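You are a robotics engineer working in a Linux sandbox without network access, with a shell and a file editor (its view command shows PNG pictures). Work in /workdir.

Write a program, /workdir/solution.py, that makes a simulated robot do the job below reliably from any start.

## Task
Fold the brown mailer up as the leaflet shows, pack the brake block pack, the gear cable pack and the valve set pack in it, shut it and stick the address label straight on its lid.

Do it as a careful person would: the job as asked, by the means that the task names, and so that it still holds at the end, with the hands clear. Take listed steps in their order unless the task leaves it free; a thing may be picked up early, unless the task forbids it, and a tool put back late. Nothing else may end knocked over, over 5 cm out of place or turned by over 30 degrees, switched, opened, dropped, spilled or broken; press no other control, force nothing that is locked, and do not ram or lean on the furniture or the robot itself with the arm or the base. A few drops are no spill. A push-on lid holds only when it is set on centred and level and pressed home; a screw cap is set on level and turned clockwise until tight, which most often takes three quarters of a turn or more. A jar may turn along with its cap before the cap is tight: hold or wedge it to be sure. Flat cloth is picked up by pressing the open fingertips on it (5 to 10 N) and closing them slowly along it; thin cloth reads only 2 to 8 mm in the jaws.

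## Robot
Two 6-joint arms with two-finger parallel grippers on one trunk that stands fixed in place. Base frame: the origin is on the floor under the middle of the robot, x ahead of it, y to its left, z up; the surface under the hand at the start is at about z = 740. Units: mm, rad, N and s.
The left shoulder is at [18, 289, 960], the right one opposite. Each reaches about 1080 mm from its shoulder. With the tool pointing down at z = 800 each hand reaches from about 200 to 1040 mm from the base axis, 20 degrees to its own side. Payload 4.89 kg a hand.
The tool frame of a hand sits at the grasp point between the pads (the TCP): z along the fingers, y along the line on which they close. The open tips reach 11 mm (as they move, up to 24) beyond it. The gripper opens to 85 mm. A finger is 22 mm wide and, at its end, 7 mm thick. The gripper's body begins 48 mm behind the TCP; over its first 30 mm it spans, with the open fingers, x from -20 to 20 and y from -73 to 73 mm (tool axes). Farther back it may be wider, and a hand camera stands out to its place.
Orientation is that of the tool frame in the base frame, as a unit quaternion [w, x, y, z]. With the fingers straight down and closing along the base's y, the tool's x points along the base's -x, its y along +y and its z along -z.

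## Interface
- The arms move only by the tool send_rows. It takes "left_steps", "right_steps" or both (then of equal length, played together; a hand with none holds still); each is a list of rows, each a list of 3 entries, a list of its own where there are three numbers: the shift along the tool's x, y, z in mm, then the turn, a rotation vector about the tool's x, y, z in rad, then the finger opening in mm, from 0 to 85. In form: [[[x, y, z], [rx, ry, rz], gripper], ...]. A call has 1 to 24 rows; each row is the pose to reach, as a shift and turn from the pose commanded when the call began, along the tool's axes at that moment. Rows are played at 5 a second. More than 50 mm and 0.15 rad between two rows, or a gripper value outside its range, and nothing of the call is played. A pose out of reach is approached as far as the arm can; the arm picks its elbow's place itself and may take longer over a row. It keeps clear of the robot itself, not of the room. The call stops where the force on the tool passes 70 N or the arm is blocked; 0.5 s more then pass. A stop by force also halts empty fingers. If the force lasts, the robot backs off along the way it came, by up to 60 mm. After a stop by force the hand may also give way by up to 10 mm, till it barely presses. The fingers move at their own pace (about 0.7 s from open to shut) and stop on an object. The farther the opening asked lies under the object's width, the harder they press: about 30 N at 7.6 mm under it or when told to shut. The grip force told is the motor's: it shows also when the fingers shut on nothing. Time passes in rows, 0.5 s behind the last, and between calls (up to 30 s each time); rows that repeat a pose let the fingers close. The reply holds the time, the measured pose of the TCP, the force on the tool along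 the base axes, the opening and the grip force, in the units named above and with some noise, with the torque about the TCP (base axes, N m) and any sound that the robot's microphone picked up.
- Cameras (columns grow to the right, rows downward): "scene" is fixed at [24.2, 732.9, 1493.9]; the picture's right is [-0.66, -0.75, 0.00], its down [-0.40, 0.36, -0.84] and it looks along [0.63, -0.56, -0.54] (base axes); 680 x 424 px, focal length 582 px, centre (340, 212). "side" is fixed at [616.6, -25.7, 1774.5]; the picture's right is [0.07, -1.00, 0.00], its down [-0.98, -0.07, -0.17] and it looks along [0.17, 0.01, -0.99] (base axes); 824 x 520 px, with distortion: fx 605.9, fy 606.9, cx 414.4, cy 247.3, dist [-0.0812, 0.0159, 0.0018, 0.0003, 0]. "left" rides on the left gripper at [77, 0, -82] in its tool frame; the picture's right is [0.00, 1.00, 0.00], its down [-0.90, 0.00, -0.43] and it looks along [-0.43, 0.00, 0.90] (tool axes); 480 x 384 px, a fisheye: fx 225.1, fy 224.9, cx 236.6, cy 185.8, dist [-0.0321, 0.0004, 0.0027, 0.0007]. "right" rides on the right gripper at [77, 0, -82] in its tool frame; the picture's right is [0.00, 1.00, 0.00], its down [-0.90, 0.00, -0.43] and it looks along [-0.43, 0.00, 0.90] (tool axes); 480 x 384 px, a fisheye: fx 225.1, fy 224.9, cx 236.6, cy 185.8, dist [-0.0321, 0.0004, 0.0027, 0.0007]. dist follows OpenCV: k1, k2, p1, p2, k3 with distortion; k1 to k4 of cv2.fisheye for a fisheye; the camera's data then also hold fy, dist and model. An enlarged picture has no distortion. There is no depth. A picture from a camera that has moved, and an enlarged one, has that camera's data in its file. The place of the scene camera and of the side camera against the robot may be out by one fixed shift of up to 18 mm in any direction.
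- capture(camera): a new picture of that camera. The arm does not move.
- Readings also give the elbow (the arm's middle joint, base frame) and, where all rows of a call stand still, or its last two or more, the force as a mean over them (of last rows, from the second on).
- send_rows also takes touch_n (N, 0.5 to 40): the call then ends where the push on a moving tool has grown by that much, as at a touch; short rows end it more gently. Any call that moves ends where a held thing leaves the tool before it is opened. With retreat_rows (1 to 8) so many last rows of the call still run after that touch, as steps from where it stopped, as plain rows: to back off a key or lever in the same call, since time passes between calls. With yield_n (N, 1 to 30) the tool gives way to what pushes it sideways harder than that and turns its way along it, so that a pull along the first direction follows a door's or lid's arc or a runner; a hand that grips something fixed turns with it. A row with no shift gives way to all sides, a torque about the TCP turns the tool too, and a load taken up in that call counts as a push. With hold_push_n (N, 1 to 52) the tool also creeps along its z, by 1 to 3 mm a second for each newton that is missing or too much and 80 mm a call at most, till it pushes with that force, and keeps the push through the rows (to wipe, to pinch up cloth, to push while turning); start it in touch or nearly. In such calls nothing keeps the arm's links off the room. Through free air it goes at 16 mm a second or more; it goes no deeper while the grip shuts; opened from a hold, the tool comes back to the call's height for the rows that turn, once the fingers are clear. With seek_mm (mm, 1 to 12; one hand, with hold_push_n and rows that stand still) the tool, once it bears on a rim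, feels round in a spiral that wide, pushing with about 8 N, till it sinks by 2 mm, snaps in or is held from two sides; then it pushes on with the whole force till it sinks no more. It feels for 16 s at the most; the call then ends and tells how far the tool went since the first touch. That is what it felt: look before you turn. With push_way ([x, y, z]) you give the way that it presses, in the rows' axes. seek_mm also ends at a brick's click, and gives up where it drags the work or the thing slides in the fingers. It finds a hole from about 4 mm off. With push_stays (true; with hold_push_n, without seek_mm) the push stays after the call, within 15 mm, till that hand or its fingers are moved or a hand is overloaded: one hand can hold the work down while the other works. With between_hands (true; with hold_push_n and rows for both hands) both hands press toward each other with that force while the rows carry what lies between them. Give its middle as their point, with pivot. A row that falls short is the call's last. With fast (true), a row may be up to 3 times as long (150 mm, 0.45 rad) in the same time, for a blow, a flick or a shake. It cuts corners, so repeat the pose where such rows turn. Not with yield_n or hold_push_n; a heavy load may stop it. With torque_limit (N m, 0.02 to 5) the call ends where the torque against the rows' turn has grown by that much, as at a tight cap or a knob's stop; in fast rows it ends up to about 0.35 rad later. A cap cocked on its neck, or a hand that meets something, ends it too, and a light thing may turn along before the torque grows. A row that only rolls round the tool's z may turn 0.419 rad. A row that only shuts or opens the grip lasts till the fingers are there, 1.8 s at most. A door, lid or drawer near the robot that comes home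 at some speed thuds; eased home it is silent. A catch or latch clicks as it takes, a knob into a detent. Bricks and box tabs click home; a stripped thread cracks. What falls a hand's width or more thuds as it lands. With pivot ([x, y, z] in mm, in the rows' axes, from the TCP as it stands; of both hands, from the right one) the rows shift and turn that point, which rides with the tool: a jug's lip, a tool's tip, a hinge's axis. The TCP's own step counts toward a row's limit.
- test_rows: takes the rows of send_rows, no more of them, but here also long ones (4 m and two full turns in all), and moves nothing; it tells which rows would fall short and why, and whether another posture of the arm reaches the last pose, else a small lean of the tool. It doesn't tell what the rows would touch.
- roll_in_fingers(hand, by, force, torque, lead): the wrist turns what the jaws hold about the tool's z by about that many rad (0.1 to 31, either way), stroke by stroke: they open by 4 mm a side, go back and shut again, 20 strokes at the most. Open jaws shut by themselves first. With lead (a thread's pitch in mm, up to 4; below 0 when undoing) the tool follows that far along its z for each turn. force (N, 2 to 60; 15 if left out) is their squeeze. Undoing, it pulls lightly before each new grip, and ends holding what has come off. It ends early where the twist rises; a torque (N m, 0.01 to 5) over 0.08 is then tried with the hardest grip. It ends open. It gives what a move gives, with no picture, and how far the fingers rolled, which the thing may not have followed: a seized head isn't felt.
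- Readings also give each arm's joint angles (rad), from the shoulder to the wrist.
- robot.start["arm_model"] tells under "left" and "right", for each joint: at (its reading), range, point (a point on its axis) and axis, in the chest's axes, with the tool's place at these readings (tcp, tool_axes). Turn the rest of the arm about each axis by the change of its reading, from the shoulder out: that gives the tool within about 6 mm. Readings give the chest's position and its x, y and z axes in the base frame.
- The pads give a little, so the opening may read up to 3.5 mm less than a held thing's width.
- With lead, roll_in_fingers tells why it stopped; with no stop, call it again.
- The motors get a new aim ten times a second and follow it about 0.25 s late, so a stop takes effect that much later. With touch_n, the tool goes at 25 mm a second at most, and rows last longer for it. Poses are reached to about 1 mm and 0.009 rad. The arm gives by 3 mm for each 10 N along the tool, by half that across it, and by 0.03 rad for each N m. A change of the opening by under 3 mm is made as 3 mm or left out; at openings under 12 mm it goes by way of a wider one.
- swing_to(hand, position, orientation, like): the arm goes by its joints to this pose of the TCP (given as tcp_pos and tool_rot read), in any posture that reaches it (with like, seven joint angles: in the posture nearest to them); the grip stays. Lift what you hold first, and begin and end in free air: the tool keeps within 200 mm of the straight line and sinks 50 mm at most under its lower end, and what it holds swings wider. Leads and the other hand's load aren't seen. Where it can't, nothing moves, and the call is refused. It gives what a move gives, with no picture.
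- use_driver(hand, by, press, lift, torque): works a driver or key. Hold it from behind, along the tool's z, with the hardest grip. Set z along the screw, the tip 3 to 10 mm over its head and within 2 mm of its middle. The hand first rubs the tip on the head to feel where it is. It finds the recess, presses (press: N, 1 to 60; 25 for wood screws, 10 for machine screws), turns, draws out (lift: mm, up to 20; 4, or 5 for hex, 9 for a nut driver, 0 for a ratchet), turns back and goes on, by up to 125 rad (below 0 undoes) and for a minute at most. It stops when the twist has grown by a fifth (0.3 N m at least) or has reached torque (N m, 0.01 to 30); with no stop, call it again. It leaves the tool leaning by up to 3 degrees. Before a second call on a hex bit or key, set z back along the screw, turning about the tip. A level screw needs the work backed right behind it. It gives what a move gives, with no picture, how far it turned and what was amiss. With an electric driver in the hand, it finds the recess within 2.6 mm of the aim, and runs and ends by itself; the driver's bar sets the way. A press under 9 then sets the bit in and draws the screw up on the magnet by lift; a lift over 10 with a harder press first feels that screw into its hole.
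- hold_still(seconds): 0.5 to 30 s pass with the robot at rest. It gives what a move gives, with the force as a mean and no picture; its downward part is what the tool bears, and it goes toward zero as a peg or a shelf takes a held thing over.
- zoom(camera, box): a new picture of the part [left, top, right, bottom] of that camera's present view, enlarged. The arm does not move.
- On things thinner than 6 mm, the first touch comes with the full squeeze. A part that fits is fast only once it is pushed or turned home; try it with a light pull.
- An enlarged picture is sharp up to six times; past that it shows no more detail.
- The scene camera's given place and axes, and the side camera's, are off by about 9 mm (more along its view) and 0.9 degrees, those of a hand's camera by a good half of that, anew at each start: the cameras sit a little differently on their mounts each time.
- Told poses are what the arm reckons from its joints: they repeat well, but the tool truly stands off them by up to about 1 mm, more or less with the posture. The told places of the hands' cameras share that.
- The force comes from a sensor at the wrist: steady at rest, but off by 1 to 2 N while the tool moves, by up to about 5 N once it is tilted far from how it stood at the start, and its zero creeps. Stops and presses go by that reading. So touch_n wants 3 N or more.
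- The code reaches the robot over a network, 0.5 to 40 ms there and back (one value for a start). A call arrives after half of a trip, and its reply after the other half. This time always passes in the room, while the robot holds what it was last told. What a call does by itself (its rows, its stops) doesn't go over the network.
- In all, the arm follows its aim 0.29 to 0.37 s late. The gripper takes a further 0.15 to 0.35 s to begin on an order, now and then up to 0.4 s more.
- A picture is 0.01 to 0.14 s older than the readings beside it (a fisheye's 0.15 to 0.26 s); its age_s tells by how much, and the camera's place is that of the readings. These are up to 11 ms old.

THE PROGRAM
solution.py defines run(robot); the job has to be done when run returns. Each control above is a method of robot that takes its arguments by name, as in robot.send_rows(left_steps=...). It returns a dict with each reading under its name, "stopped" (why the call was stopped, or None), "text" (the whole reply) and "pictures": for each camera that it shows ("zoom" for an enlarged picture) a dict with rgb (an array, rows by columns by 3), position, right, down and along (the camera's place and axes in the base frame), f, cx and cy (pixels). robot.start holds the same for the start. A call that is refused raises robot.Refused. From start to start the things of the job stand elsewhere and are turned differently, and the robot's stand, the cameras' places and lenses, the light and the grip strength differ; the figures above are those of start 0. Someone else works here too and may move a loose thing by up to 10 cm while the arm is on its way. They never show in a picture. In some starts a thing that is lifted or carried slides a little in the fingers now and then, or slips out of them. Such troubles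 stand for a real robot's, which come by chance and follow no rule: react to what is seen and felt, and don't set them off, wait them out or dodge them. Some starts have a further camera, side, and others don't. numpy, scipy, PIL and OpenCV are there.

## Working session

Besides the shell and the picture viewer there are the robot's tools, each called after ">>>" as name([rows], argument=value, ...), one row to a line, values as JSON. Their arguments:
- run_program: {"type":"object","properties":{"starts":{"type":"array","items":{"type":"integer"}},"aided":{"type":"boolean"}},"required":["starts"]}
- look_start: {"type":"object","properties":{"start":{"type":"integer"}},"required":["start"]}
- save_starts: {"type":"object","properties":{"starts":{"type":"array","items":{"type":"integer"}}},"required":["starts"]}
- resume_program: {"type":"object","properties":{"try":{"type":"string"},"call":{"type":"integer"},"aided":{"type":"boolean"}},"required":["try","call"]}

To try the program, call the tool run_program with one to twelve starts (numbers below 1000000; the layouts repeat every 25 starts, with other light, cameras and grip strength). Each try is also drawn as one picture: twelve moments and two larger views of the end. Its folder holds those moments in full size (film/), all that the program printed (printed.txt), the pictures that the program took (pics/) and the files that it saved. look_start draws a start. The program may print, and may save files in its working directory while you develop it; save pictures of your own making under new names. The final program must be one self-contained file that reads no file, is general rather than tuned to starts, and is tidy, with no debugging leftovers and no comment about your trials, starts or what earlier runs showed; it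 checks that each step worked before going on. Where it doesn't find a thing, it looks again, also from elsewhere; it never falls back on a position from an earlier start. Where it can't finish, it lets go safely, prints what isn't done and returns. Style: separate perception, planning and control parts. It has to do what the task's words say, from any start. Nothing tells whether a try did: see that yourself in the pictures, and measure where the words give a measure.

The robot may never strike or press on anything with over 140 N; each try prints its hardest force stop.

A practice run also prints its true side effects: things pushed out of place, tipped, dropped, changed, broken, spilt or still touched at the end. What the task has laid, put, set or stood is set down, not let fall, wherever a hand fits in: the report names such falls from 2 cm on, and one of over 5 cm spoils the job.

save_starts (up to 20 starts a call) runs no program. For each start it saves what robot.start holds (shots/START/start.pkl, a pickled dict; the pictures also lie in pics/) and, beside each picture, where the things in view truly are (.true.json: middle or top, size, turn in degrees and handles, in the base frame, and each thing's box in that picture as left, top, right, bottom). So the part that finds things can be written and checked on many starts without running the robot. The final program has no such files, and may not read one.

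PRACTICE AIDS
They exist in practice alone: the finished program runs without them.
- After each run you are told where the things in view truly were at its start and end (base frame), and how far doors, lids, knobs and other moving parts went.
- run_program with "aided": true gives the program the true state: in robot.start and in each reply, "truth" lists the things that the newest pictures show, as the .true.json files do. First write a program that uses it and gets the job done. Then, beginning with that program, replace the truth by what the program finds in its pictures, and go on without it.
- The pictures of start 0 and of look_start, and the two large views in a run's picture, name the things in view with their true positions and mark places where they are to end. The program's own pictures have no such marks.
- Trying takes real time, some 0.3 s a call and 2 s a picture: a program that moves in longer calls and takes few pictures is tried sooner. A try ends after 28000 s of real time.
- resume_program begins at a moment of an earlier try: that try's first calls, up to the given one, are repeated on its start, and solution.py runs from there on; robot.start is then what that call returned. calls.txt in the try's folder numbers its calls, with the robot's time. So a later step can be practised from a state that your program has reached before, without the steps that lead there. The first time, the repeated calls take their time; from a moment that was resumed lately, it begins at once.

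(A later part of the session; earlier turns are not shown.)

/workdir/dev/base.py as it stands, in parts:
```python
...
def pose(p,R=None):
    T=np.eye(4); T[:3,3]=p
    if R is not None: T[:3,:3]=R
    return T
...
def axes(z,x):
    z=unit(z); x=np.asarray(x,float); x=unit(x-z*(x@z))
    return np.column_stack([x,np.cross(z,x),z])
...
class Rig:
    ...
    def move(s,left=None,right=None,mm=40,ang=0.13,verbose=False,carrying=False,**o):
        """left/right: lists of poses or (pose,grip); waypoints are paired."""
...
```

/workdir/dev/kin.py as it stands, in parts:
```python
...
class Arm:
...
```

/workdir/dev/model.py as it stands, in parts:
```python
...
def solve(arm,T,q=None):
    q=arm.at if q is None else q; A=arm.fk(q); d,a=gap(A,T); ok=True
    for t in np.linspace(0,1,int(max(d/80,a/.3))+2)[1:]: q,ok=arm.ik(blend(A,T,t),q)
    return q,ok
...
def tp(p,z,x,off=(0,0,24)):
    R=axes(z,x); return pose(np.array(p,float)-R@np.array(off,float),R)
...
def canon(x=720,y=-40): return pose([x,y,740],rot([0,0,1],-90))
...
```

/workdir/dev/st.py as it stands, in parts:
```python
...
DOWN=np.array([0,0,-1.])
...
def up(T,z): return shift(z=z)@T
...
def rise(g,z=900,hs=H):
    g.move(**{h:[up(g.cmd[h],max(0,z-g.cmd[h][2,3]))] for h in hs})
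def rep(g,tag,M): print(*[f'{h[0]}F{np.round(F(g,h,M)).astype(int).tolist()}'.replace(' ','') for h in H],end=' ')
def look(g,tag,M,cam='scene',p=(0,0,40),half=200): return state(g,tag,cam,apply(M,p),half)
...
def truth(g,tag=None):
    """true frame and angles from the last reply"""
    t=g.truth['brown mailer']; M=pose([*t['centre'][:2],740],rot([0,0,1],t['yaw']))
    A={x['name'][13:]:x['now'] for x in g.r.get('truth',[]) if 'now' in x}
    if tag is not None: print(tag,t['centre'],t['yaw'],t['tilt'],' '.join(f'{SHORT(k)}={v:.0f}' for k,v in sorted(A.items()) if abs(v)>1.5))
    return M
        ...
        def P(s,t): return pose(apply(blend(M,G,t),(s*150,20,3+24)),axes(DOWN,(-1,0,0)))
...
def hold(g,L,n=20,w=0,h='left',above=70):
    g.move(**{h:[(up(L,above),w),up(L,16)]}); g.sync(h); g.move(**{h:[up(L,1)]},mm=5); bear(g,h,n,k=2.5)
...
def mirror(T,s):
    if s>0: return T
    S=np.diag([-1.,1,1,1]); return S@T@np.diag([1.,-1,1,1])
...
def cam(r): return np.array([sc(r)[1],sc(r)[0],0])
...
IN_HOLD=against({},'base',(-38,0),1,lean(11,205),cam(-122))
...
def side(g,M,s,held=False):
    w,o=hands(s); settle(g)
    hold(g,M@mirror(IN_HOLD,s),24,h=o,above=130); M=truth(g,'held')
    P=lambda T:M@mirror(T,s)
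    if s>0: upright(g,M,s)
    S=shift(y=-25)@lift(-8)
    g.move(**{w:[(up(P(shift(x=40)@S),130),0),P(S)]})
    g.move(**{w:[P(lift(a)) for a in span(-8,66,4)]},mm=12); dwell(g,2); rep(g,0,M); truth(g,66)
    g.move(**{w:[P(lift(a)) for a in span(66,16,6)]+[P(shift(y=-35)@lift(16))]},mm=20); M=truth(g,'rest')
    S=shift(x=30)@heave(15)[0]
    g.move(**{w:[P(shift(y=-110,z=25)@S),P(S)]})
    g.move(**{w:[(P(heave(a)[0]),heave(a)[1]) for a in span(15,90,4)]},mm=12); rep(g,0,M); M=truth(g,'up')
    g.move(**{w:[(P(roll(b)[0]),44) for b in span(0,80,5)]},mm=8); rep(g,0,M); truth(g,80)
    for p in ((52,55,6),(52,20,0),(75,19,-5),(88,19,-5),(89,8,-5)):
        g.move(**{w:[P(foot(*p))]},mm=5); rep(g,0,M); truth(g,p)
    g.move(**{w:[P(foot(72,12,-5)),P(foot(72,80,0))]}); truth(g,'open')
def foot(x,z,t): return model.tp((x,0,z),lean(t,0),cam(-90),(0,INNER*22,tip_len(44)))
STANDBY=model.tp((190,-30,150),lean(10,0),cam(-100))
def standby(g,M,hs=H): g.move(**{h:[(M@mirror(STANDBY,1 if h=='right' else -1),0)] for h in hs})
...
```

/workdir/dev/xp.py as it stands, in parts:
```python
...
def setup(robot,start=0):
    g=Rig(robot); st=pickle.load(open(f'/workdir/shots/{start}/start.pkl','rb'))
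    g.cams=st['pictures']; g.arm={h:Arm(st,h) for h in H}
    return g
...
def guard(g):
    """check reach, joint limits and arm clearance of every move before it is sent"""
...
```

>>> resume_program(try="039_start0", call=128, aided=true)

```text
start 0: the program ran to its end; ended at 340 s after 10 calls; force stops 0; side effects: order box is still touched; picture: runs/040_start0/film.png
truly, at the start (base frame, mm): brown mailer middle [746.0, -34.0, 741.0], turned -92.0 degrees; brake block pack middle [907.0, -231.0, 749.0], turned -174.0 degrees; brown mailer inside top [750.0, -35.0, 743.0], turned -92.0 degrees; gear cable pack middle [697.0, -347.0, 748.0], turned 96.0 degrees; valve set pack middle [807.0, -354.0, 748.0], turned -116.0 degrees; address label middle [879.0, 333.0, 800.0], turned -57.0 degrees; brown mailer left front ear middle [668.0, 82.0, 741.0], turned to -0.0 degrees (shut 90.0, open 0.0); brown mailer front wall middle [663.0, -32.0, 741.0], turned to 0.0 degrees (shut 90.0, open 0.0); brown mailer left outer wall middle [750.0, 89.0, 741.0], turned to -0.0 degrees (shut 90.0, open 0.0); brown mailer left wall top middle [751.0, 121.0, 741.0], turned to 0.0 degrees (shut 90.0, open 0.0); brown mailer left inner wall middle [752.0, 154.0, 741.0], turned to 0.0 degrees (shut 90.0, open 0.0); brown mailer left back ear middle [832.0, 77.0, 741.0], turned to 0.0 degrees (shut 90.0, open 0.0); brown mailer right front ear middle [660.0, -145.0, 741.0], turned to -0.0 degrees (shut 90.0, open 0.0); brown mailer back wall middle [830.0, -37.0, 741.0], turned to -0.0 degrees (shut 90.0, open 0.0); brown mailer right outer wall middle [742.0, -157.0, 741.0], turned to -0.0 degrees (shut 90.0, open 0.0); brown mailer right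 inner wall middle [740.0, -222.0, 741.0], turned to 0.0 degrees (shut 90.0, open 0.0)
truly, at the end (base frame, mm): brown mailer middle [634.0, -12.0, 741.0], turned -90.0 degrees; brake block pack middle [907.0, -231.0, 749.0], turned -174.0 degrees; brown mailer inside top [638.0, -12.0, 743.0], turned -90.0 degrees; gear cable pack middle [697.0, -347.0, 748.0], turned 96.0 degrees; valve set pack middle [807.0, -354.0, 748.0], turned -116.0 degrees; address label middle [879.0, 333.0, 800.0], turned -57.0 degrees; brown mailer right inner wall middle [635.0, -99.0, 773.0], turned to 98.6 degrees (shut 90.0, open 0.0); brown mailer right outer wall middle [635.0, -106.0, 771.0], turned to 89.6 degrees (shut 90.0, open 0.0); brown mailer right wall top middle [635.0, -102.0, 801.0], turned to 80.6 degrees (shut 90.0, open 0.0); brown mailer right front ear middle [603.0, -102.0, 771.0], turned to 89.5 degrees (shut 90.0, open 0.0); brown mailer right back ear middle [666.0, -102.0, 771.0], turned to 89.5 degrees (shut 90.0, open 0.0); brown mailer left front ear middle [602.0, 81.0, 771.0], turned to 82.4 degrees (shut 90.0, open 0.0); brown mailer left back ear middle [666.0, 82.0, 771.0], turned to 80.4 degrees (shut 90.0, open 0.0); brown mailer front wall middle [579.0, -12.0, 771.0], turned to 87.6 degrees (shut 90.0, open 0.0); brown mailer back wall middle [690.0, -12.0, 771.0], turned to 87.5 degrees (shut 90.0, open 0.0); brown mailer left outer wall middle [634.0, 111.0, 742.0], turned to 0.3 degrees (shut 90.0, open 0.0)
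truly, parts that move: brown mailer left front ear turns from 90 (shut) to 0 (open) degrees: -0 at the start, -0 to 82.4 on the way, 82.4 at the end; brown mailer front wall turns from 90 (shut) to 0 (open) degrees: 0 at the start, 0 to 87.6 on the way, 87.6 at the end; brown mailer left outer wall turns from 90 (shut) to 0 (open) degrees: -0 at the start, -0 to 0.3 on the way, 0.3 at the end; brown mailer left wall top turns from 90 (shut) to 0 (open) degrees: 0 at the start, 0 to 0 on the way, 0 at the end; brown mailer left inner wall turns from 90 (shut) to 0 (open) degrees: 0 at the start, 0 to 0 on the way, 0 at the end; brown mailer left back ear turns from 90 (shut) to 0 (open) degrees: 0 at the start, 0 to 80.4 on the way, 80.4 at the end; brown mailer right front ear turns from 90 (shut) to 0 (open) degrees: -0 at the start, -0 to 89.7 on the way, 89.5 at the end; brown mailer back wall turns from 90 (shut) to 0 (open) degrees: -0 at the start, -0 to 87.5 on the way, 87.5 at the end
look [([634.0, -12.0, 741.0], -90.0, 0)] {'right inner wall': 108.8, 'right outer wall': 89.8, 'right wall top': 69.5, 'right front ear': 89.5, 'right back ear': 89.5, 'left front ear': 82.4, 'left back ear': 80.4, 'front wall': 84.8, 'back wall': 84.9}
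lF[2,-2,26] rF[0,0,0] 86 18    row=89.8 rwt=69.5 riw=108.8 [634.0, -12.0, 741.0] 44.4 0.0
lF[2,-2,26] rF[-4,1,-3] 90 20    row=89.9 rwt=70.5 riw=109.5 [634.0, -12.0, 741.0] 44.8 1.7
lF[2,-2,26] rF[-5,0,-2] 91 19    row=89.9 rwt=70.6 riw=109.5 [634.0, -12.0, 741.0] 45.2 3.1
lF[2,-1,25] rF[-7,0,2] 92 17    row=89.9 rwt=71.4 riw=108.7 [634.0, -12.0, 741.0] 45.6 4.3
lF[2,-1,26] rF[-8,-1,4] 93 15    row=89.7 rwt=76.3 riw=104.0 [634.0, -12.0, 741.0] 46.1 5.0
lF[3,-2,25] rF[-10,0,6] 94 13    row=89.7 rwt=78.0 riw=102.4 [634.0, -12.0, 741.0] 46.3 6.1
lF[3,-1,25] rF[-11,0,6] 95 11    row=89.7 rwt=79.2 riw=101.1 [634.0, -12.0, 741.0] 46.3 6.5
    ['heard: click, click']
lF[3,-1,25] rF[-14,0,8] 96 9    row=89.6 rwt=80.2 riw=100.2 [634.0, -12.0, 741.0] 47.2 8.2
lF[3,-2,26] rF[1,0,-1] 70 12    row=89.6 rwt=80.6 riw=98.6 [634.0, -12.0, 741.0] 44.4 0.1
```

```bash
cd /workdir/dev; python3 - <<'E'
s=open('st.py').read()
i=s.index("    for p in ((52,55,6)"); j=s.index("def foot(")
s=s[:i]+'''    g.move(**{w:[P(foot(*p)) for p in ((52,55,6),(53,20,0),(56,11,-5),(66,11,-5))]},mm=6)
    g.move(**{w:[P(foot(*p)) for p in ((72,13,-5),(92,22,-5),(93,23,-5))]},mm=2); rep(g,0,M); truth(g,'out')
    g.move(**{w:[P(foot(*p)) for p in ((94,18,-5),(95,9,-5))]},mm=2); rep(g,0,M); truth(g,'down')
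    g.move(**{w:[P(foot(72,12,-5)),P(foot(72,75,0)),(P(model.tp((88,0,72),DOWN,cam(-90))),0)]}); M=truth(g,'open')
    g.move(**{w:[P(model.tp((87.5,0,z),DOWN,cam(-90))) for z in(64,55,55)]},mm=3); rep(g,0,M); truth(g,'top')
    g.move(**{w:[up(g.cmd[w],40)]}); truth(g,'free')
'''+s[j:]
s=s.replace("hold(g,M@mirror(IN_HOLD,s),24,h=o","hold(g,M@mirror(IN_HOLD,s),28,h=o")
open('st.py','w').write(s)
E
cat > ../solution.py <<'E'
import sys,os,time
sys.path.insert(0,'/workdir/dev')
from st import *
def run(robot):
    g=guard(setup(robot)); M=model.canon(632,-10)
    look(g,'look',M,'side',p=(90,0,30),half=70)
    side(g,M,1); rise(g,930); standby(g,M)
    M,_=look(g,'look',M,'side',p=(-90,0,30),half=70)
    side(g,M,-1); rise(g,930); standby(g,M)
    look(g,'look',M,'side',half=150)
E
```

```text
(no output)
```

>>> resume_program(try="031_start0", call=93, aided=true)

```text
start 0: the program ran to its end; ended at 381 s after 47 calls; force stops 0; side effects: none; picture: runs/041_start0/film.png
truly, at the start (base frame, mm): brown mailer middle [746.0, -34.0, 741.0], turned -92.0 degrees; brake block pack middle [907.0, -231.0, 749.0], turned -174.0 degrees; brown mailer inside top [750.0, -35.0, 743.0], turned -92.0 degrees; gear cable pack middle [697.0, -347.0, 748.0], turned 96.0 degrees; valve set pack middle [807.0, -354.0, 748.0], turned -116.0 degrees; address label middle [879.0, 333.0, 800.0], turned -57.0 degrees; brown mailer left front ear middle [668.0, 82.0, 741.0], turned to -0.0 degrees (shut 90.0, open 0.0); brown mailer front wall middle [663.0, -32.0, 741.0], turned to 0.0 degrees (shut 90.0, open 0.0); brown mailer left outer wall middle [750.0, 89.0, 741.0], turned to -0.0 degrees (shut 90.0, open 0.0); brown mailer left wall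 top middle [751.0, 121.0, 741.0], turned to 0.0 degrees (shut 90.0, open 0.0); brown mailer left inner wall middle [752.0, 154.0, 741.0], turned to 0.0 degrees (shut 90.0, open 0.0); brown mailer left back ear middle [832.0, 77.0, 741.0], turned to 0.0 degrees (shut 90.0, open 0.0); brown mailer right front ear middle [660.0, -145.0, 741.0], turned to -0.0 degrees (shut 90.0, open 0.0); brown mailer back wall middle [830.0, -37.0, 741.0], turned to -0.0 degrees (shut 90.0, open 0.0); brown mailer right outer wall middle [742.0, -157.0, 741.0], turned to -0.0 degrees (shut 90.0, open 0.0); brown mailer right inner wall middle [740.0, -222.0, 741.0], turned to 0.0 degrees (shut 90.0, open 0.0)
truly, at the end (base frame, mm): brown mailer middle [634.0, -14.0, 741.0], turned -91.0 degrees; brake block pack middle [907.0, -231.0, 749.0], turned -174.0 degrees; brown mailer inside top [638.0, -14.0, 743.0], turned -91.0 degrees; gear cable pack middle [697.0, -347.0, 748.0], turned 96.0 degrees; valve set pack middle [807.0, -354.0, 748.0], turned -116.0 degrees; address label middle [879.0, 333.0, 800.0], turned -57.0 degrees; brown mailer right lid wing middle [708.0, -119.0, 850.0], turned to 0.5 degrees (shut 90.0, open 0.0); brown mailer right wall top middle [633.0, -105.0, 801.0], turned to 86.8 degrees (shut 90.0, open 0.0); brown mailer left lid wing middle [711.0, 88.0, 850.0], turned to 0.1 degrees (shut 90.0, open 0.0); brown mailer left wall top middle [636.0, 76.0, 801.0], turned to 84.7 degrees (shut 90.0, open 0.0); brown mailer right outer wall middle [633.0, -108.0, 771.0], turned to 89.5 degrees (shut 90.0, open 0.0); brown mailer right front ear middle [602.0, -104.0, 770.0], turned to 89.5 degrees (shut 90.0, open 0.0); brown mailer left front ear middle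 [605.0, 76.0, 770.0], turned to 89.5 degrees (shut 90.0, open 0.0); brown mailer right inner wall middle [633.0, -101.0, 772.0], turned to 92.5 degrees (shut 90.0, open 0.0); brown mailer left outer wall middle [636.0, 79.0, 771.0], turned to 89.5 degrees (shut 90.0, open 0.0); brown mailer left inner wall middle [636.0, 72.0, 772.0], turned to 94.6 degrees (shut 90.0, open 0.0)
truly, parts that move: brown mailer left front ear turns from 90 (shut) to 0 (open) degrees: -0 at the start, -0 to 90 on the way, 89.5 at the end; brown mailer front wall turns from 90 (shut) to 0 (open) degrees: 0 at the start, 0 to 92.6 on the way, 88.9 at the end; brown mailer left outer wall turns from 90 (shut) to 0 (open) degrees: -0 at the start, -0 to 90.4 on the way, 89.5 at the end; brown mailer left wall top turns from 90 (shut) to 0 (open) degrees: 0 at the start, -0.6 to 98.7 on the way, 84.7 at the end; brown mailer left inner wall turns from 90 (shut) to 0 (open) degrees: 0 at the start, 0 to 109.5 on the way, 94.6 at the end; brown mailer left back ear turns from 90 (shut) to 0 (open) degrees: 0 at the start, 0 to 90 on the way, 89.5 at the end; brown mailer right front ear turns from 90 (shut) to 0 (open) degrees: -0 at the start, -0 to 90.1 on the way, 89.5 at the end; brown mailer back wall turns from 90 (shut) to 0 (open) degrees: -0 at the start, -0 to 92.3 on the way, 88.7 at the end
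34.0, -10.0, 741.0] -90.0 0 bw=86 fw=86 lbe=80 lfe=82 rfe=83 row=30
lF[-2,-3,26] rF[1,2,1] up [634.0, -10.0, 741.0] -90.0 0 bw=84 fw=84 lbe=80 lfe=82 rfe=89 riw=4 row=87 rwt=5
lF[-2,-3,26] rF[2,2,2] 80 [634.0, -10.0, 741.0] -90.0 0 bw=84 fw=84 lbe=80 lfe=82 rbe=90 rfe=90 riw=12 row=90 rwt=70
lF[3,-2,26] rF[-13,1,-6] out [634.0, -12.0, 741.0] -90.0 0 bw=84 fw=84 lbe=80 lfe=82 rbe=90 rfe=90 riw=109 row=90 rwt=71
lF[4,-2,26] rF[-14,0,8] down [634.0, -12.0, 741.0] -90.0 0 bw=84 fw=84 lbe=80 lfe=82 rbe=89 rfe=89 riw=102 row=90 rwt=79
open [634.0, -12.0, 741.0] -90.0 0 bw=84 fw=84 lbe=80 lfe=82 rbe=89 rfe=89 riw=100 row=90 rwt=80
    ['heard: click, click']
lF[3,-1,25] rF[0,-2,16] top [634.0, -12.0, 741.0] -90.0 0 bw=88 fw=88 lbe=80 lfe=82 rbe=90 rfe=90 riw=96 row=90 rwt=83
free [634.0, -12.0, 741.0] -90.0 0 bw=88 fw=88 lbe=80 lfe=82 rbe=90 riw=96 row=90 rwt=83
look [([633.0, -11.0, 741.0], -90.0, 0)] {'right wall top': 83.1, 'right front ear': 89.5, 'right outer wall': 89.5, 'left front ear': 82.4, 'right inner wall': 96.1, 'right back ear': 89.5}
bear right [-2.5, 4.0, 25.3] 2
held [634.0, -12.0, 742.0] -90.0 0 bw=88 fw=88 lfe=82 lid=-21 rbe=89 rfe=89 riw=94 row=89 rwt=85
lF[-1,0,-1] rF[-2,-1,25] 66 [635.0, -13.0, 743.0] -91.0 1 bw=88 fw=88 lfe=85 low=55 rbe=89 rfe=89 riw=94 row=89 rwt=86
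rest [635.0, -13.0, 742.0] -91.0 0 bw=88 fw=88 lfe=82 low=27 rbe=89 rfe=89 riw=94 row=89 rwt=86
lF[-1,-1,-1] rF[-3,1,24] up [635.0, -14.0, 742.0] -91.0 0 bw=88 fw=88 liw=4 lwt=5 rbe=89 rfe=89 riw=93 row=89 rwt=86
lF[-2,0,2] rF[-2,0,24] 80 [635.0, -14.0, 741.0] -91.0 0 lbe=90 lfe=90 liw=12 low=90 lwt=70 rbe=89 rfe=89 riw=93 row=89 rwt=86
lF[13,0,-6] rF[-4,0,25] out [635.0, -13.0, 743.0] -91.0 1 lbe=90 lfe=90 liw=110 low=90 lwt=71 rbe=89 rfe=89 riw=92 row=90 rwt=87
    ['heard: click, click']
lF[14,-2,8] rF[-9,2,22] down [635.0, -12.0, 741.0] -91.0 0 lbe=90 lfe=90 liw=100 low=90 lwt=80 rbe=89 rfe=89 riw=92 row=89 rwt=87
open [635.0, -12.0, 742.0] -91.0 0 bw=88 fw=88 liw=98 low=90 lwt=81 rbe=89 rfe=89 riw=92 row=89 rwt=87
lF[-1,-4,15] rF[-7,3,23] top [635.0, -13.0, 741.0] -91.0 0 lbe=90 lfe=90 liw=95 low=90 lwt=84 rbe=89 rfe=89 riw=92 row=89 rwt=87
free [635.0, -13.0, 742.0] -91.0 0 bw=89 fw=89 liw=95 lwt=85 rbe=89 rfe=89 riw=92 row=89 rwt=87
look [([634.0, -14.0, 741.0], -91.0, 0)] {'right wall top': 86.8, 'left wall top': 84.7, 'right outer wall': 89.5, 'right front ear': 89.5, 'left front ear': 89.5, 'right inner wall': 92.5, 'left outer wall': 89.5, 'left inner wall': 94.6}
```

```bash
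cd /workdir
cd dev; cat > t2.py <<'E'
from st import *
from model import *
import glob
for i in range(25):
    T={}
    for f in glob.glob(f'/workdir/shots/{i}/pics/*.true.json'):
        d=json.load(open(f)); d=d.get('things',d) if isinstance(d,dict) else d
        for t in d: T[t['name']]=t
    st=pickle.load(open(f'/workdir/shots/{i}/start.pkl','rb')); arm=Arm(st,'right'); o=[]
    for n in('brake block pack','gear cable pack','valve set pack'):
        t=T[n]; y=(t['yaw']+90)%180+90
        P=pose([*t['centre'][:2],740+9+20],axes(DOWN,cam(y))); q,ok=solve(arm,P)
        o.append(f"{t['centre'][0]:.0f},{t['centre'][1]:.0f},{y-180:.0f} "+(f'{q[2]:.2f}' if ok and q[2]<.8 else 'ok' if ok else 'NO'))
    m=T['brown mailer']; l=T['address label']
    print(i,f"M {m['centre'][0]:.0f},{m['centre'][1]:.0f},{m['yaw']:.0f} |",' | '.join(o),f"| L {l['centre'][0]:.0f},{l['centre'][1]:.0f},{l['yaw']:.0f}",np.round(st['chest position']).astype(int).tolist())
E
python3 t2.py
```

```text
0 M 746,-34,-92 | 907,-231,6 0.76 | 697,-347,-84 ok | 807,-354,64 ok | L 879,333,-57 [0, 0, 960]
1 M 717,28,-91 | 856,-219,85 ok | 743,-317,-74 ok | 935,-322,75 0.67 | L 708,331,-59 [0, 0, 960]
2 M 797,-63,-118 | 892,-415,-70 ok | 793,-434,-41 ok | 761,-323,-52 ok | L 806,297,-120 [0, 0, 960]
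3 M 724,15,-62 | 864,-201,42 ok | 732,-262,-80 ok | 851,-382,-29 ok | L 833,302,-65 [0, 0, 960]
4 M 861,42,68 | 702,-214,13 ok | 958,-191,10 NO | 895,-363,-85 ok | L 885,369,-71 [0, 0, 960]
5 M 709,27,-100 | 703,-271,23 ok | 833,-318,65 ok | 857,-177,-11 ok | L 660,330,-100 [0, 0, 960]
6 M 697,26,-86 | 763,-378,19 ok | 801,-207,67 ok | 665,-258,1 ok | L 896,270,-64 [0, 0, 960]
7 M 741,47,-101 | 1019,-172,82 NO | 835,-184,-5 ok | 828,-316,-67 ok | L 877,320,-129 [0, 0, 960]
8 M 735,-37,-104 | 689,-361,25 ok | 864,-335,-64 ok | 925,-244,28 0.65 | L 757,385,-116 [0, 0, 960]
9 M 823,-62,43 | 675,-411,-71 ok | 856,-453,-60 ok | 779,-285,-15 ok | L 783,275,-90 [0, 0, 960]
10 M 730,-56,-85 | 826,-310,62 ok | 671,-332,-59 ok | 762,-469,-23 ok | L 905,188,-90 [0, 0, 960]
11 M 704,-12,-100 | 746,-355,73 ok | 893,-333,-37 ok | 802,-233,27 ok | L 769,255,-95 [0, 0, 960]
12 M 869,8,67 | 756,-323,77 ok | 922,-305,-58 0.75 | 1005,-124,-64 NO | L 781,348,-98 [0, 0, 960]
13 M 682,117,-87 | 671,-225,-65 ok | 762,-349,50 ok | 811,-87,10 ok | L 875,415,-82 [0, 0, 960]
14 M 720,-95,-100 | 905,-358,39 ok | 952,-487,58 0.55 | 734,-410,-89 ok | L 898,200,-115 [0, 0, 960]
15 M 755,-42,-94 | 650,-278,-14 ok | 863,-274,5 ok | 729,-391,-80 ok | L 680,295,-69 [0, 0, 960]
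16 M 739,-6,-90 | 760,-255,16 ok | 895,-358,79 ok | 885,-227,45 ok | L 871,358,-109 [0, 0, 960]
17 M 783,23,-147 | 931,-325,4 0.70 | 734,-380,-14 ok | 780,-265,-53 ok | L 799,341,-109 [0, 0, 960]
18 M 762,-54,-121 | 895,-462,28 ok | 726,-404,-84 ok | 791,-340,87 ok | L 951,307,-121 [0, 0, 960]
19 M 743,77,-128 | 679,-308,-13 ok | 876,-356,35 ok | 816,-226,-46 ok | L 916,318,-74 [0, 0, 960]
20 M 784,73,-54 | 661,-267,-27 ok | 684,-160,-34 ok | 779,-324,86 ok | L 761,355,-68 [0, 0, 960]
21 M 846,-23,52 | 832,-356,21 ok | 1007,-366,-83 NO | 941,-217,74 0.46 | L 772,363,-124 [0, 0, 960]
22 M 763,-85,-86 | 918,-394,-87 ok | 790,-357,-85 ok | 704,-407,-41 ok | L 873,215,-72 [0, 0, 960]
23 M 738,-36,-116 | 809,-323,-60 ok | 664,-326,52 ok | 897,-327,9 ok | L 872,230,-67 [0, 0, 960]
24 M 867,99,60 | 691,-293,-72 ok | 873,-259,9 ok | 790,-182,-12 ok | L 942,380,-99 [0, 0, 960]
```

```bash
cd /workdir; ls; ls dev; cat solution.py; tail -5 runs/041_start0/calls.txt
```

```text
dev
geom_truth.py
pics
runs
shots
solution.py
start0
survey.py
__pycache__
base.py
guard.pkl
handview.py
kin.py
model.py
outline.py
st.py
t1.py
t2.py
t3.py
topview.py
xp.py
import sys,os,time
sys.path.insert(0,'/workdir/dev')
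from st import *
def run(robot):
    g=guard(setup(robot)); M=model.canon(632,-10)
    look(g,'look',M,'side',p=(90,0,30),half=70)
    side(g,M,1); rise(g,930); standby(g,M)
    M,_=look(g,'look',M,'side',p=(-90,0,30),half=70)
    side(g,M,-1); rise(g,930); standby(g,M)
    look(g,'look',M,'side',half=150)
136 376.0 s send_rows
137 377.0 s send_rows
138 378.9 s send_rows
139 380.8 s send_rows
140 380.8 s zoom
```

```bash
cd /workdir/dev; cat base.py; cat xp.py
```

```text
import numpy as np, json, re
from scipy.spatial.transform import Rotation as Rot
np.set_printoptions(precision=1, suppress=True, linewidth=200)
rad=np.radians
def unit(v):
    v=np.asarray(v,float); return v/np.linalg.norm(v)
def pose(p,R=None):
    T=np.eye(4); T[:3,3]=p
    if R is not None: T[:3,:3]=R
    return T
def rot(axis,deg): return Rot.from_rotvec(unit(axis)*rad(deg)).as_matrix()
def turn(axis,deg,point=(0,0,0)):
    R=rot(axis,deg); point=np.asarray(point,float)
    return pose(point-R@point,R)
def shift(x=0,y=0,z=0): return pose((x,y,z))
def inv(T): return pose(-T[:3,:3].T@T[:3,3],T[:3,:3].T)
def apply(T,p): return np.asarray(p,float)@T[:3,:3].T+T[:3,3]
def axes(z,x):
    z=unit(z); x=np.asarray(x,float); x=unit(x-z*(x@z))
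    return np.column_stack([x,np.cross(z,x),z])
def gap(A,B):
    return np.linalg.norm(A[:3,3]-B[:3,3]), Rot.from_matrix(A[:3,:3].T@B[:3,:3]).magnitude()
def blend(A,B,t):
    r=Rot.from_matrix(A[:3,:3].T@B[:3,:3]).as_rotvec()
    return pose(A[:3,3]+t*(B[:3,3]-A[:3,3]),A[:3,:3]@Rot.from_rotvec(r*t).as_matrix())
def tip_len(w):
    return float(np.interp(w,[0,20,40,60,85],[24,23.6,21.8,18.5,11]))
H=('left','right')
def remarks(r): return [l for l in r['text'].split('\n') if not l.startswith(('left_','right_','chest','time','stops so')) and 'allow' not in l]
class Rig:
    def __init__(s,robot):
        s.robot=robot; s.r=robot.start; s.truth={}
        s.note(s.r)
        s.cmd={h:s.meas(h) for h in H}
        s.grip={h:(0 if s.r[h+'_grip_width']<2 else min(85,s.r[h+'_grip_width'])) for h in H}
    def note(s,r):
        if 'left_tcp_pos' in r: s.r=r
        t=r.get('truth')
        if t:
            if isinstance(t,dict): t=t.get('things',t)
            for x in t: s.truth[x['name']]=x
        return r
    def meas(s,h):
        q=s.r[h+'_tool_rot']
        return pose(s.r[h+'_tcp_pos'],Rot.from_quat([q[1],q[2],q[3],q[0]]).as_matrix())
    def force(s,h): return np.array(s.r[h+'_contact_force'])
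    def sync(s,h): s.cmd[h]=s.meas(h)
    def move(s,left=None,right=None,mm=40,ang=0.13,verbose=False,carrying=False,**o):
        """left/right: lists of poses or (pose,grip); waypoints are paired."""
        P={h:w for h,w in(('left',left),('right',right)) if w is not None}
        for h in P:
            if not isinstance(P[h],list): P[h]=[P[h]]
        n=max(len(w) for w in P.values())
        rows={h:[] for h in P}; cur={h:(s.cmd[h],s.grip[h]) for h in P}
        for i in range(n):
            nx={}
            for h,w in P.items():
                x=w[min(i,len(w)-1)]
                nx[h]=(cur[h][0] if x[0] is None else x[0],x[1]) if isinstance(x,tuple) else (x,cur[h][1])
            k=max(1,*[int(np.ceil(max(gap(cur[h][0],nx[h][0])[0]/mm,gap(cur[h][0],nx[h][0])[1]/ang)-1e-6)) for h in P])
            for h in P:
                for j in range(1,k+1):
                    rows[h].append((blend(cur[h][0],nx[h][0],j/k),cur[h][1]+(nx[h][1]-cur[h][1])*j/k))
            cur=nx
        N=len(next(iter(rows.values()))); a=0; want=dict(s.cmd); lost=0
        while a<N:
            kw={}
            for h in rows:
                I=inv(s.cmd[h]); L=[]
                for T,g in rows[h][a:a+24]:
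                    D=I@T; L.append([D[:3,3].tolist(),Rot.from_matrix(D[:3,:3]).as_rotvec().tolist(),float(g)])
                kw[h+'_steps']=L
            r=s.note(s.robot.send_rows(**kw,**o))
            if verbose: print(r['text'])
            elif not r['stopped'] and remarks(r): print('   ',remarks(r))
            if r['stopped']:
                if 'as much as was asked' not in r['stopped']: print('   STOP:',r['stopped'][:70])
                for h in H: s.sync(h)
                if 'limit' in r['stopped'] or 'block' in r['stopped']: raise SystemExit
                m=re.search(r'in row (\d+)',r['stopped']); a+=int(m.group(1))-1 if m else 0
                for h in rows: s.grip[h]=rows[h][min(a,N-1)][1]
                if 'left the tool' in r['stopped'] and not carrying and lost<6:
                    lost+=1
                    for h in H: rows.setdefault(h,[(want[h],s.grip[h])]*N)
                    continue
                return r
            for h in rows:
                s.cmd[h],s.grip[h]=rows[h][a:a+24][-1]
            a+=24
            for h in rows:
                d,an=gap(s.cmd[h],s.meas(h))
                if (d>6 or an>0.05) and np.linalg.norm(s.force(h))<5 or 'out of reach' in r['text'] or 'clear' in r['text']:
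                    print('   off',h,round(d,1),round(an,3),remarks(r))
                    if d>25 or an>0.15: raise SystemExit
                    s.sync(h)
        return r
    def angles(s):
        return {n.replace('brown mailer ',''):t['now'] for n,t in s.truth.items() if 'now' in t}
    def zoom_at(s,cam,p,half):
        c=s.robot.start['pictures'][cam] if cam in s.robot.start.get('pictures',{}) else s.cams[cam]
        d=np.asarray(p,float)-c['position']; z=d@c['along']
        u=c['cx']+c['f']*(d@c['right'])/z; v=c['cy']+c['f']*(d@c['down'])/z; h=c['f']*half/z
        Hh,W=c['rgb'].shape[:2]
        return s.note(s.robot.zoom(camera=cam,box=[max(0,int(u-h*1.5)),max(0,int(v-h)),min(W,int(u+h*1.5)),min(Hh,int(v+h))]))
from base import *
from kin import *
import pickle
def tipT(M,p,z,x,off=(0,0,24)):
    """tool pose with tool point off at p (mailer frame)"""
    R=axes(z,x); return M@pose(np.array(p,float)-R@np.array(off,float),R)
def setup(robot,start=0):
    g=Rig(robot); st=pickle.load(open(f'/workdir/shots/{start}/start.pkl','rb'))
    g.cams=st['pictures']; g.arm={h:Arm(st,h) for h in H}
    return g
def show(g,tag,M,cam='side',p=(0,0,30),half=130):
    r=g.zoom_at(cam,apply(M,p),half)
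    A={t['name'].replace('brown mailer ',''):t['now'] for t in r['truth'] if 'now' in t}
    m=[(t['centre'],t['yaw'],t['tilt']) for t in r['truth'] if t['name']=='brown mailer']
    print(tag,m,{k:v for k,v in A.items() if abs(v)>0.5})
def F(g,h,M): return M[:3,:3].T@np.array(g.r.get(h+'_mean force',g.r[h+'_contact_force']))
def press(g,h,n=25,way=(0,0,-1)):
    w=(g.cmd[h][:3,:3].T@np.array(way,float)).tolist()
    r=g.move(**{h:[g.cmd[h]]*4},hold_push_n=n,push_stays=True,push_way=w)
    print('press',h,r[h+'_contact_force'],[l for l in r['text'].split('\n') if not l.startswith(('left_','right_','chest','time')) and 'allow' not in l])
    return r
def bear(g,h,n,way=(0,0,-1),k=3.3):
    way=np.array(way,float)
    for i in range(4):
        f=-np.array(g.r[h+'_contact_force'])@way
        if i and abs(f-n)<0.12*n: break
        T=pose(way*(n-f)/k)@g.cmd[h]
        g.move(**{h:[T,T]},mm=4)
    print('bear',h,g.r[h+'_contact_force'],i)
def guard(g):
    """check reach, joint limits and arm clearance of every move before it is sent"""
    import model
    mv=g.move
    def move(left=None,right=None,**o):
        P={h:(w if isinstance(w,list) else [w]) for h,w in(('left',left),('right',right)) if w is not None}
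        q={h:joints(g.r,h) for h in H}; w=dict(g.grip); cur=dict(g.cmd)
        for i in range(max(map(len,P.values()))):
            nx=dict(cur)
            for h in P:
                x=P[h][min(i,len(P[h])-1)]
                if isinstance(x,tuple): w[h]=x[1]; x=cur[h] if x[0] is None else x[0]
                nx[h]=x
            n=int(max(max(gap(cur[h],nx[h])[0]/40,gap(cur[h],nx[h])[1]/.25) for h in H))+1
            if max(gap(cur[h],nx[h])[0]+50*gap(cur[h],nx[h])[1] for h in H)<1: continue
            for t in np.arange(1,n+1)/n:
                for h in H:
                    q[h],ok=g.arm[h].ik(blend(cur[h],nx[h],t),q[h])
                    if not ok or g.arm[h].margin(q[h]).min()<0.02: print('UNREACHABLE',h,i,ok,np.round(q[h],2)); raise SystemExit
                if np.linalg.norm(nx['left'][:3,3]-nx['right'][:3,3])<350:
                    d=model.arms_gap([g.arm[h] for h in H],[q[h] for h in H],[w[h] for h in H])
                    if d<3: print('ARMS MEET',i,d); raise SystemExit
            cur=nx
        return mv(left=left,right=right,**o)
    g.move=move
    return g
def state(g,tag='',cam='side',p=None,half=250,quiet=False):
    """true mailer frame and angles (aided)"""
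    r=g.zoom_at(cam,(760,-30,760) if p is None else p,half)
    A={t['name'].replace('brown mailer ',''):t['now'] for t in r['truth'] if 'now' in t}
    m=[t for t in r['truth'] if t['name']=='brown mailer']
    if not quiet: print(tag,[(t['centre'],t['yaw'],t['tilt']) for t in m],{k:v for k,v in A.items() if abs(v)>0.5})
    if m: return pose([*m[0]['centre'][:2],740],rot([0,0,1],m[0]['yaw'])),A
    return None,A
```

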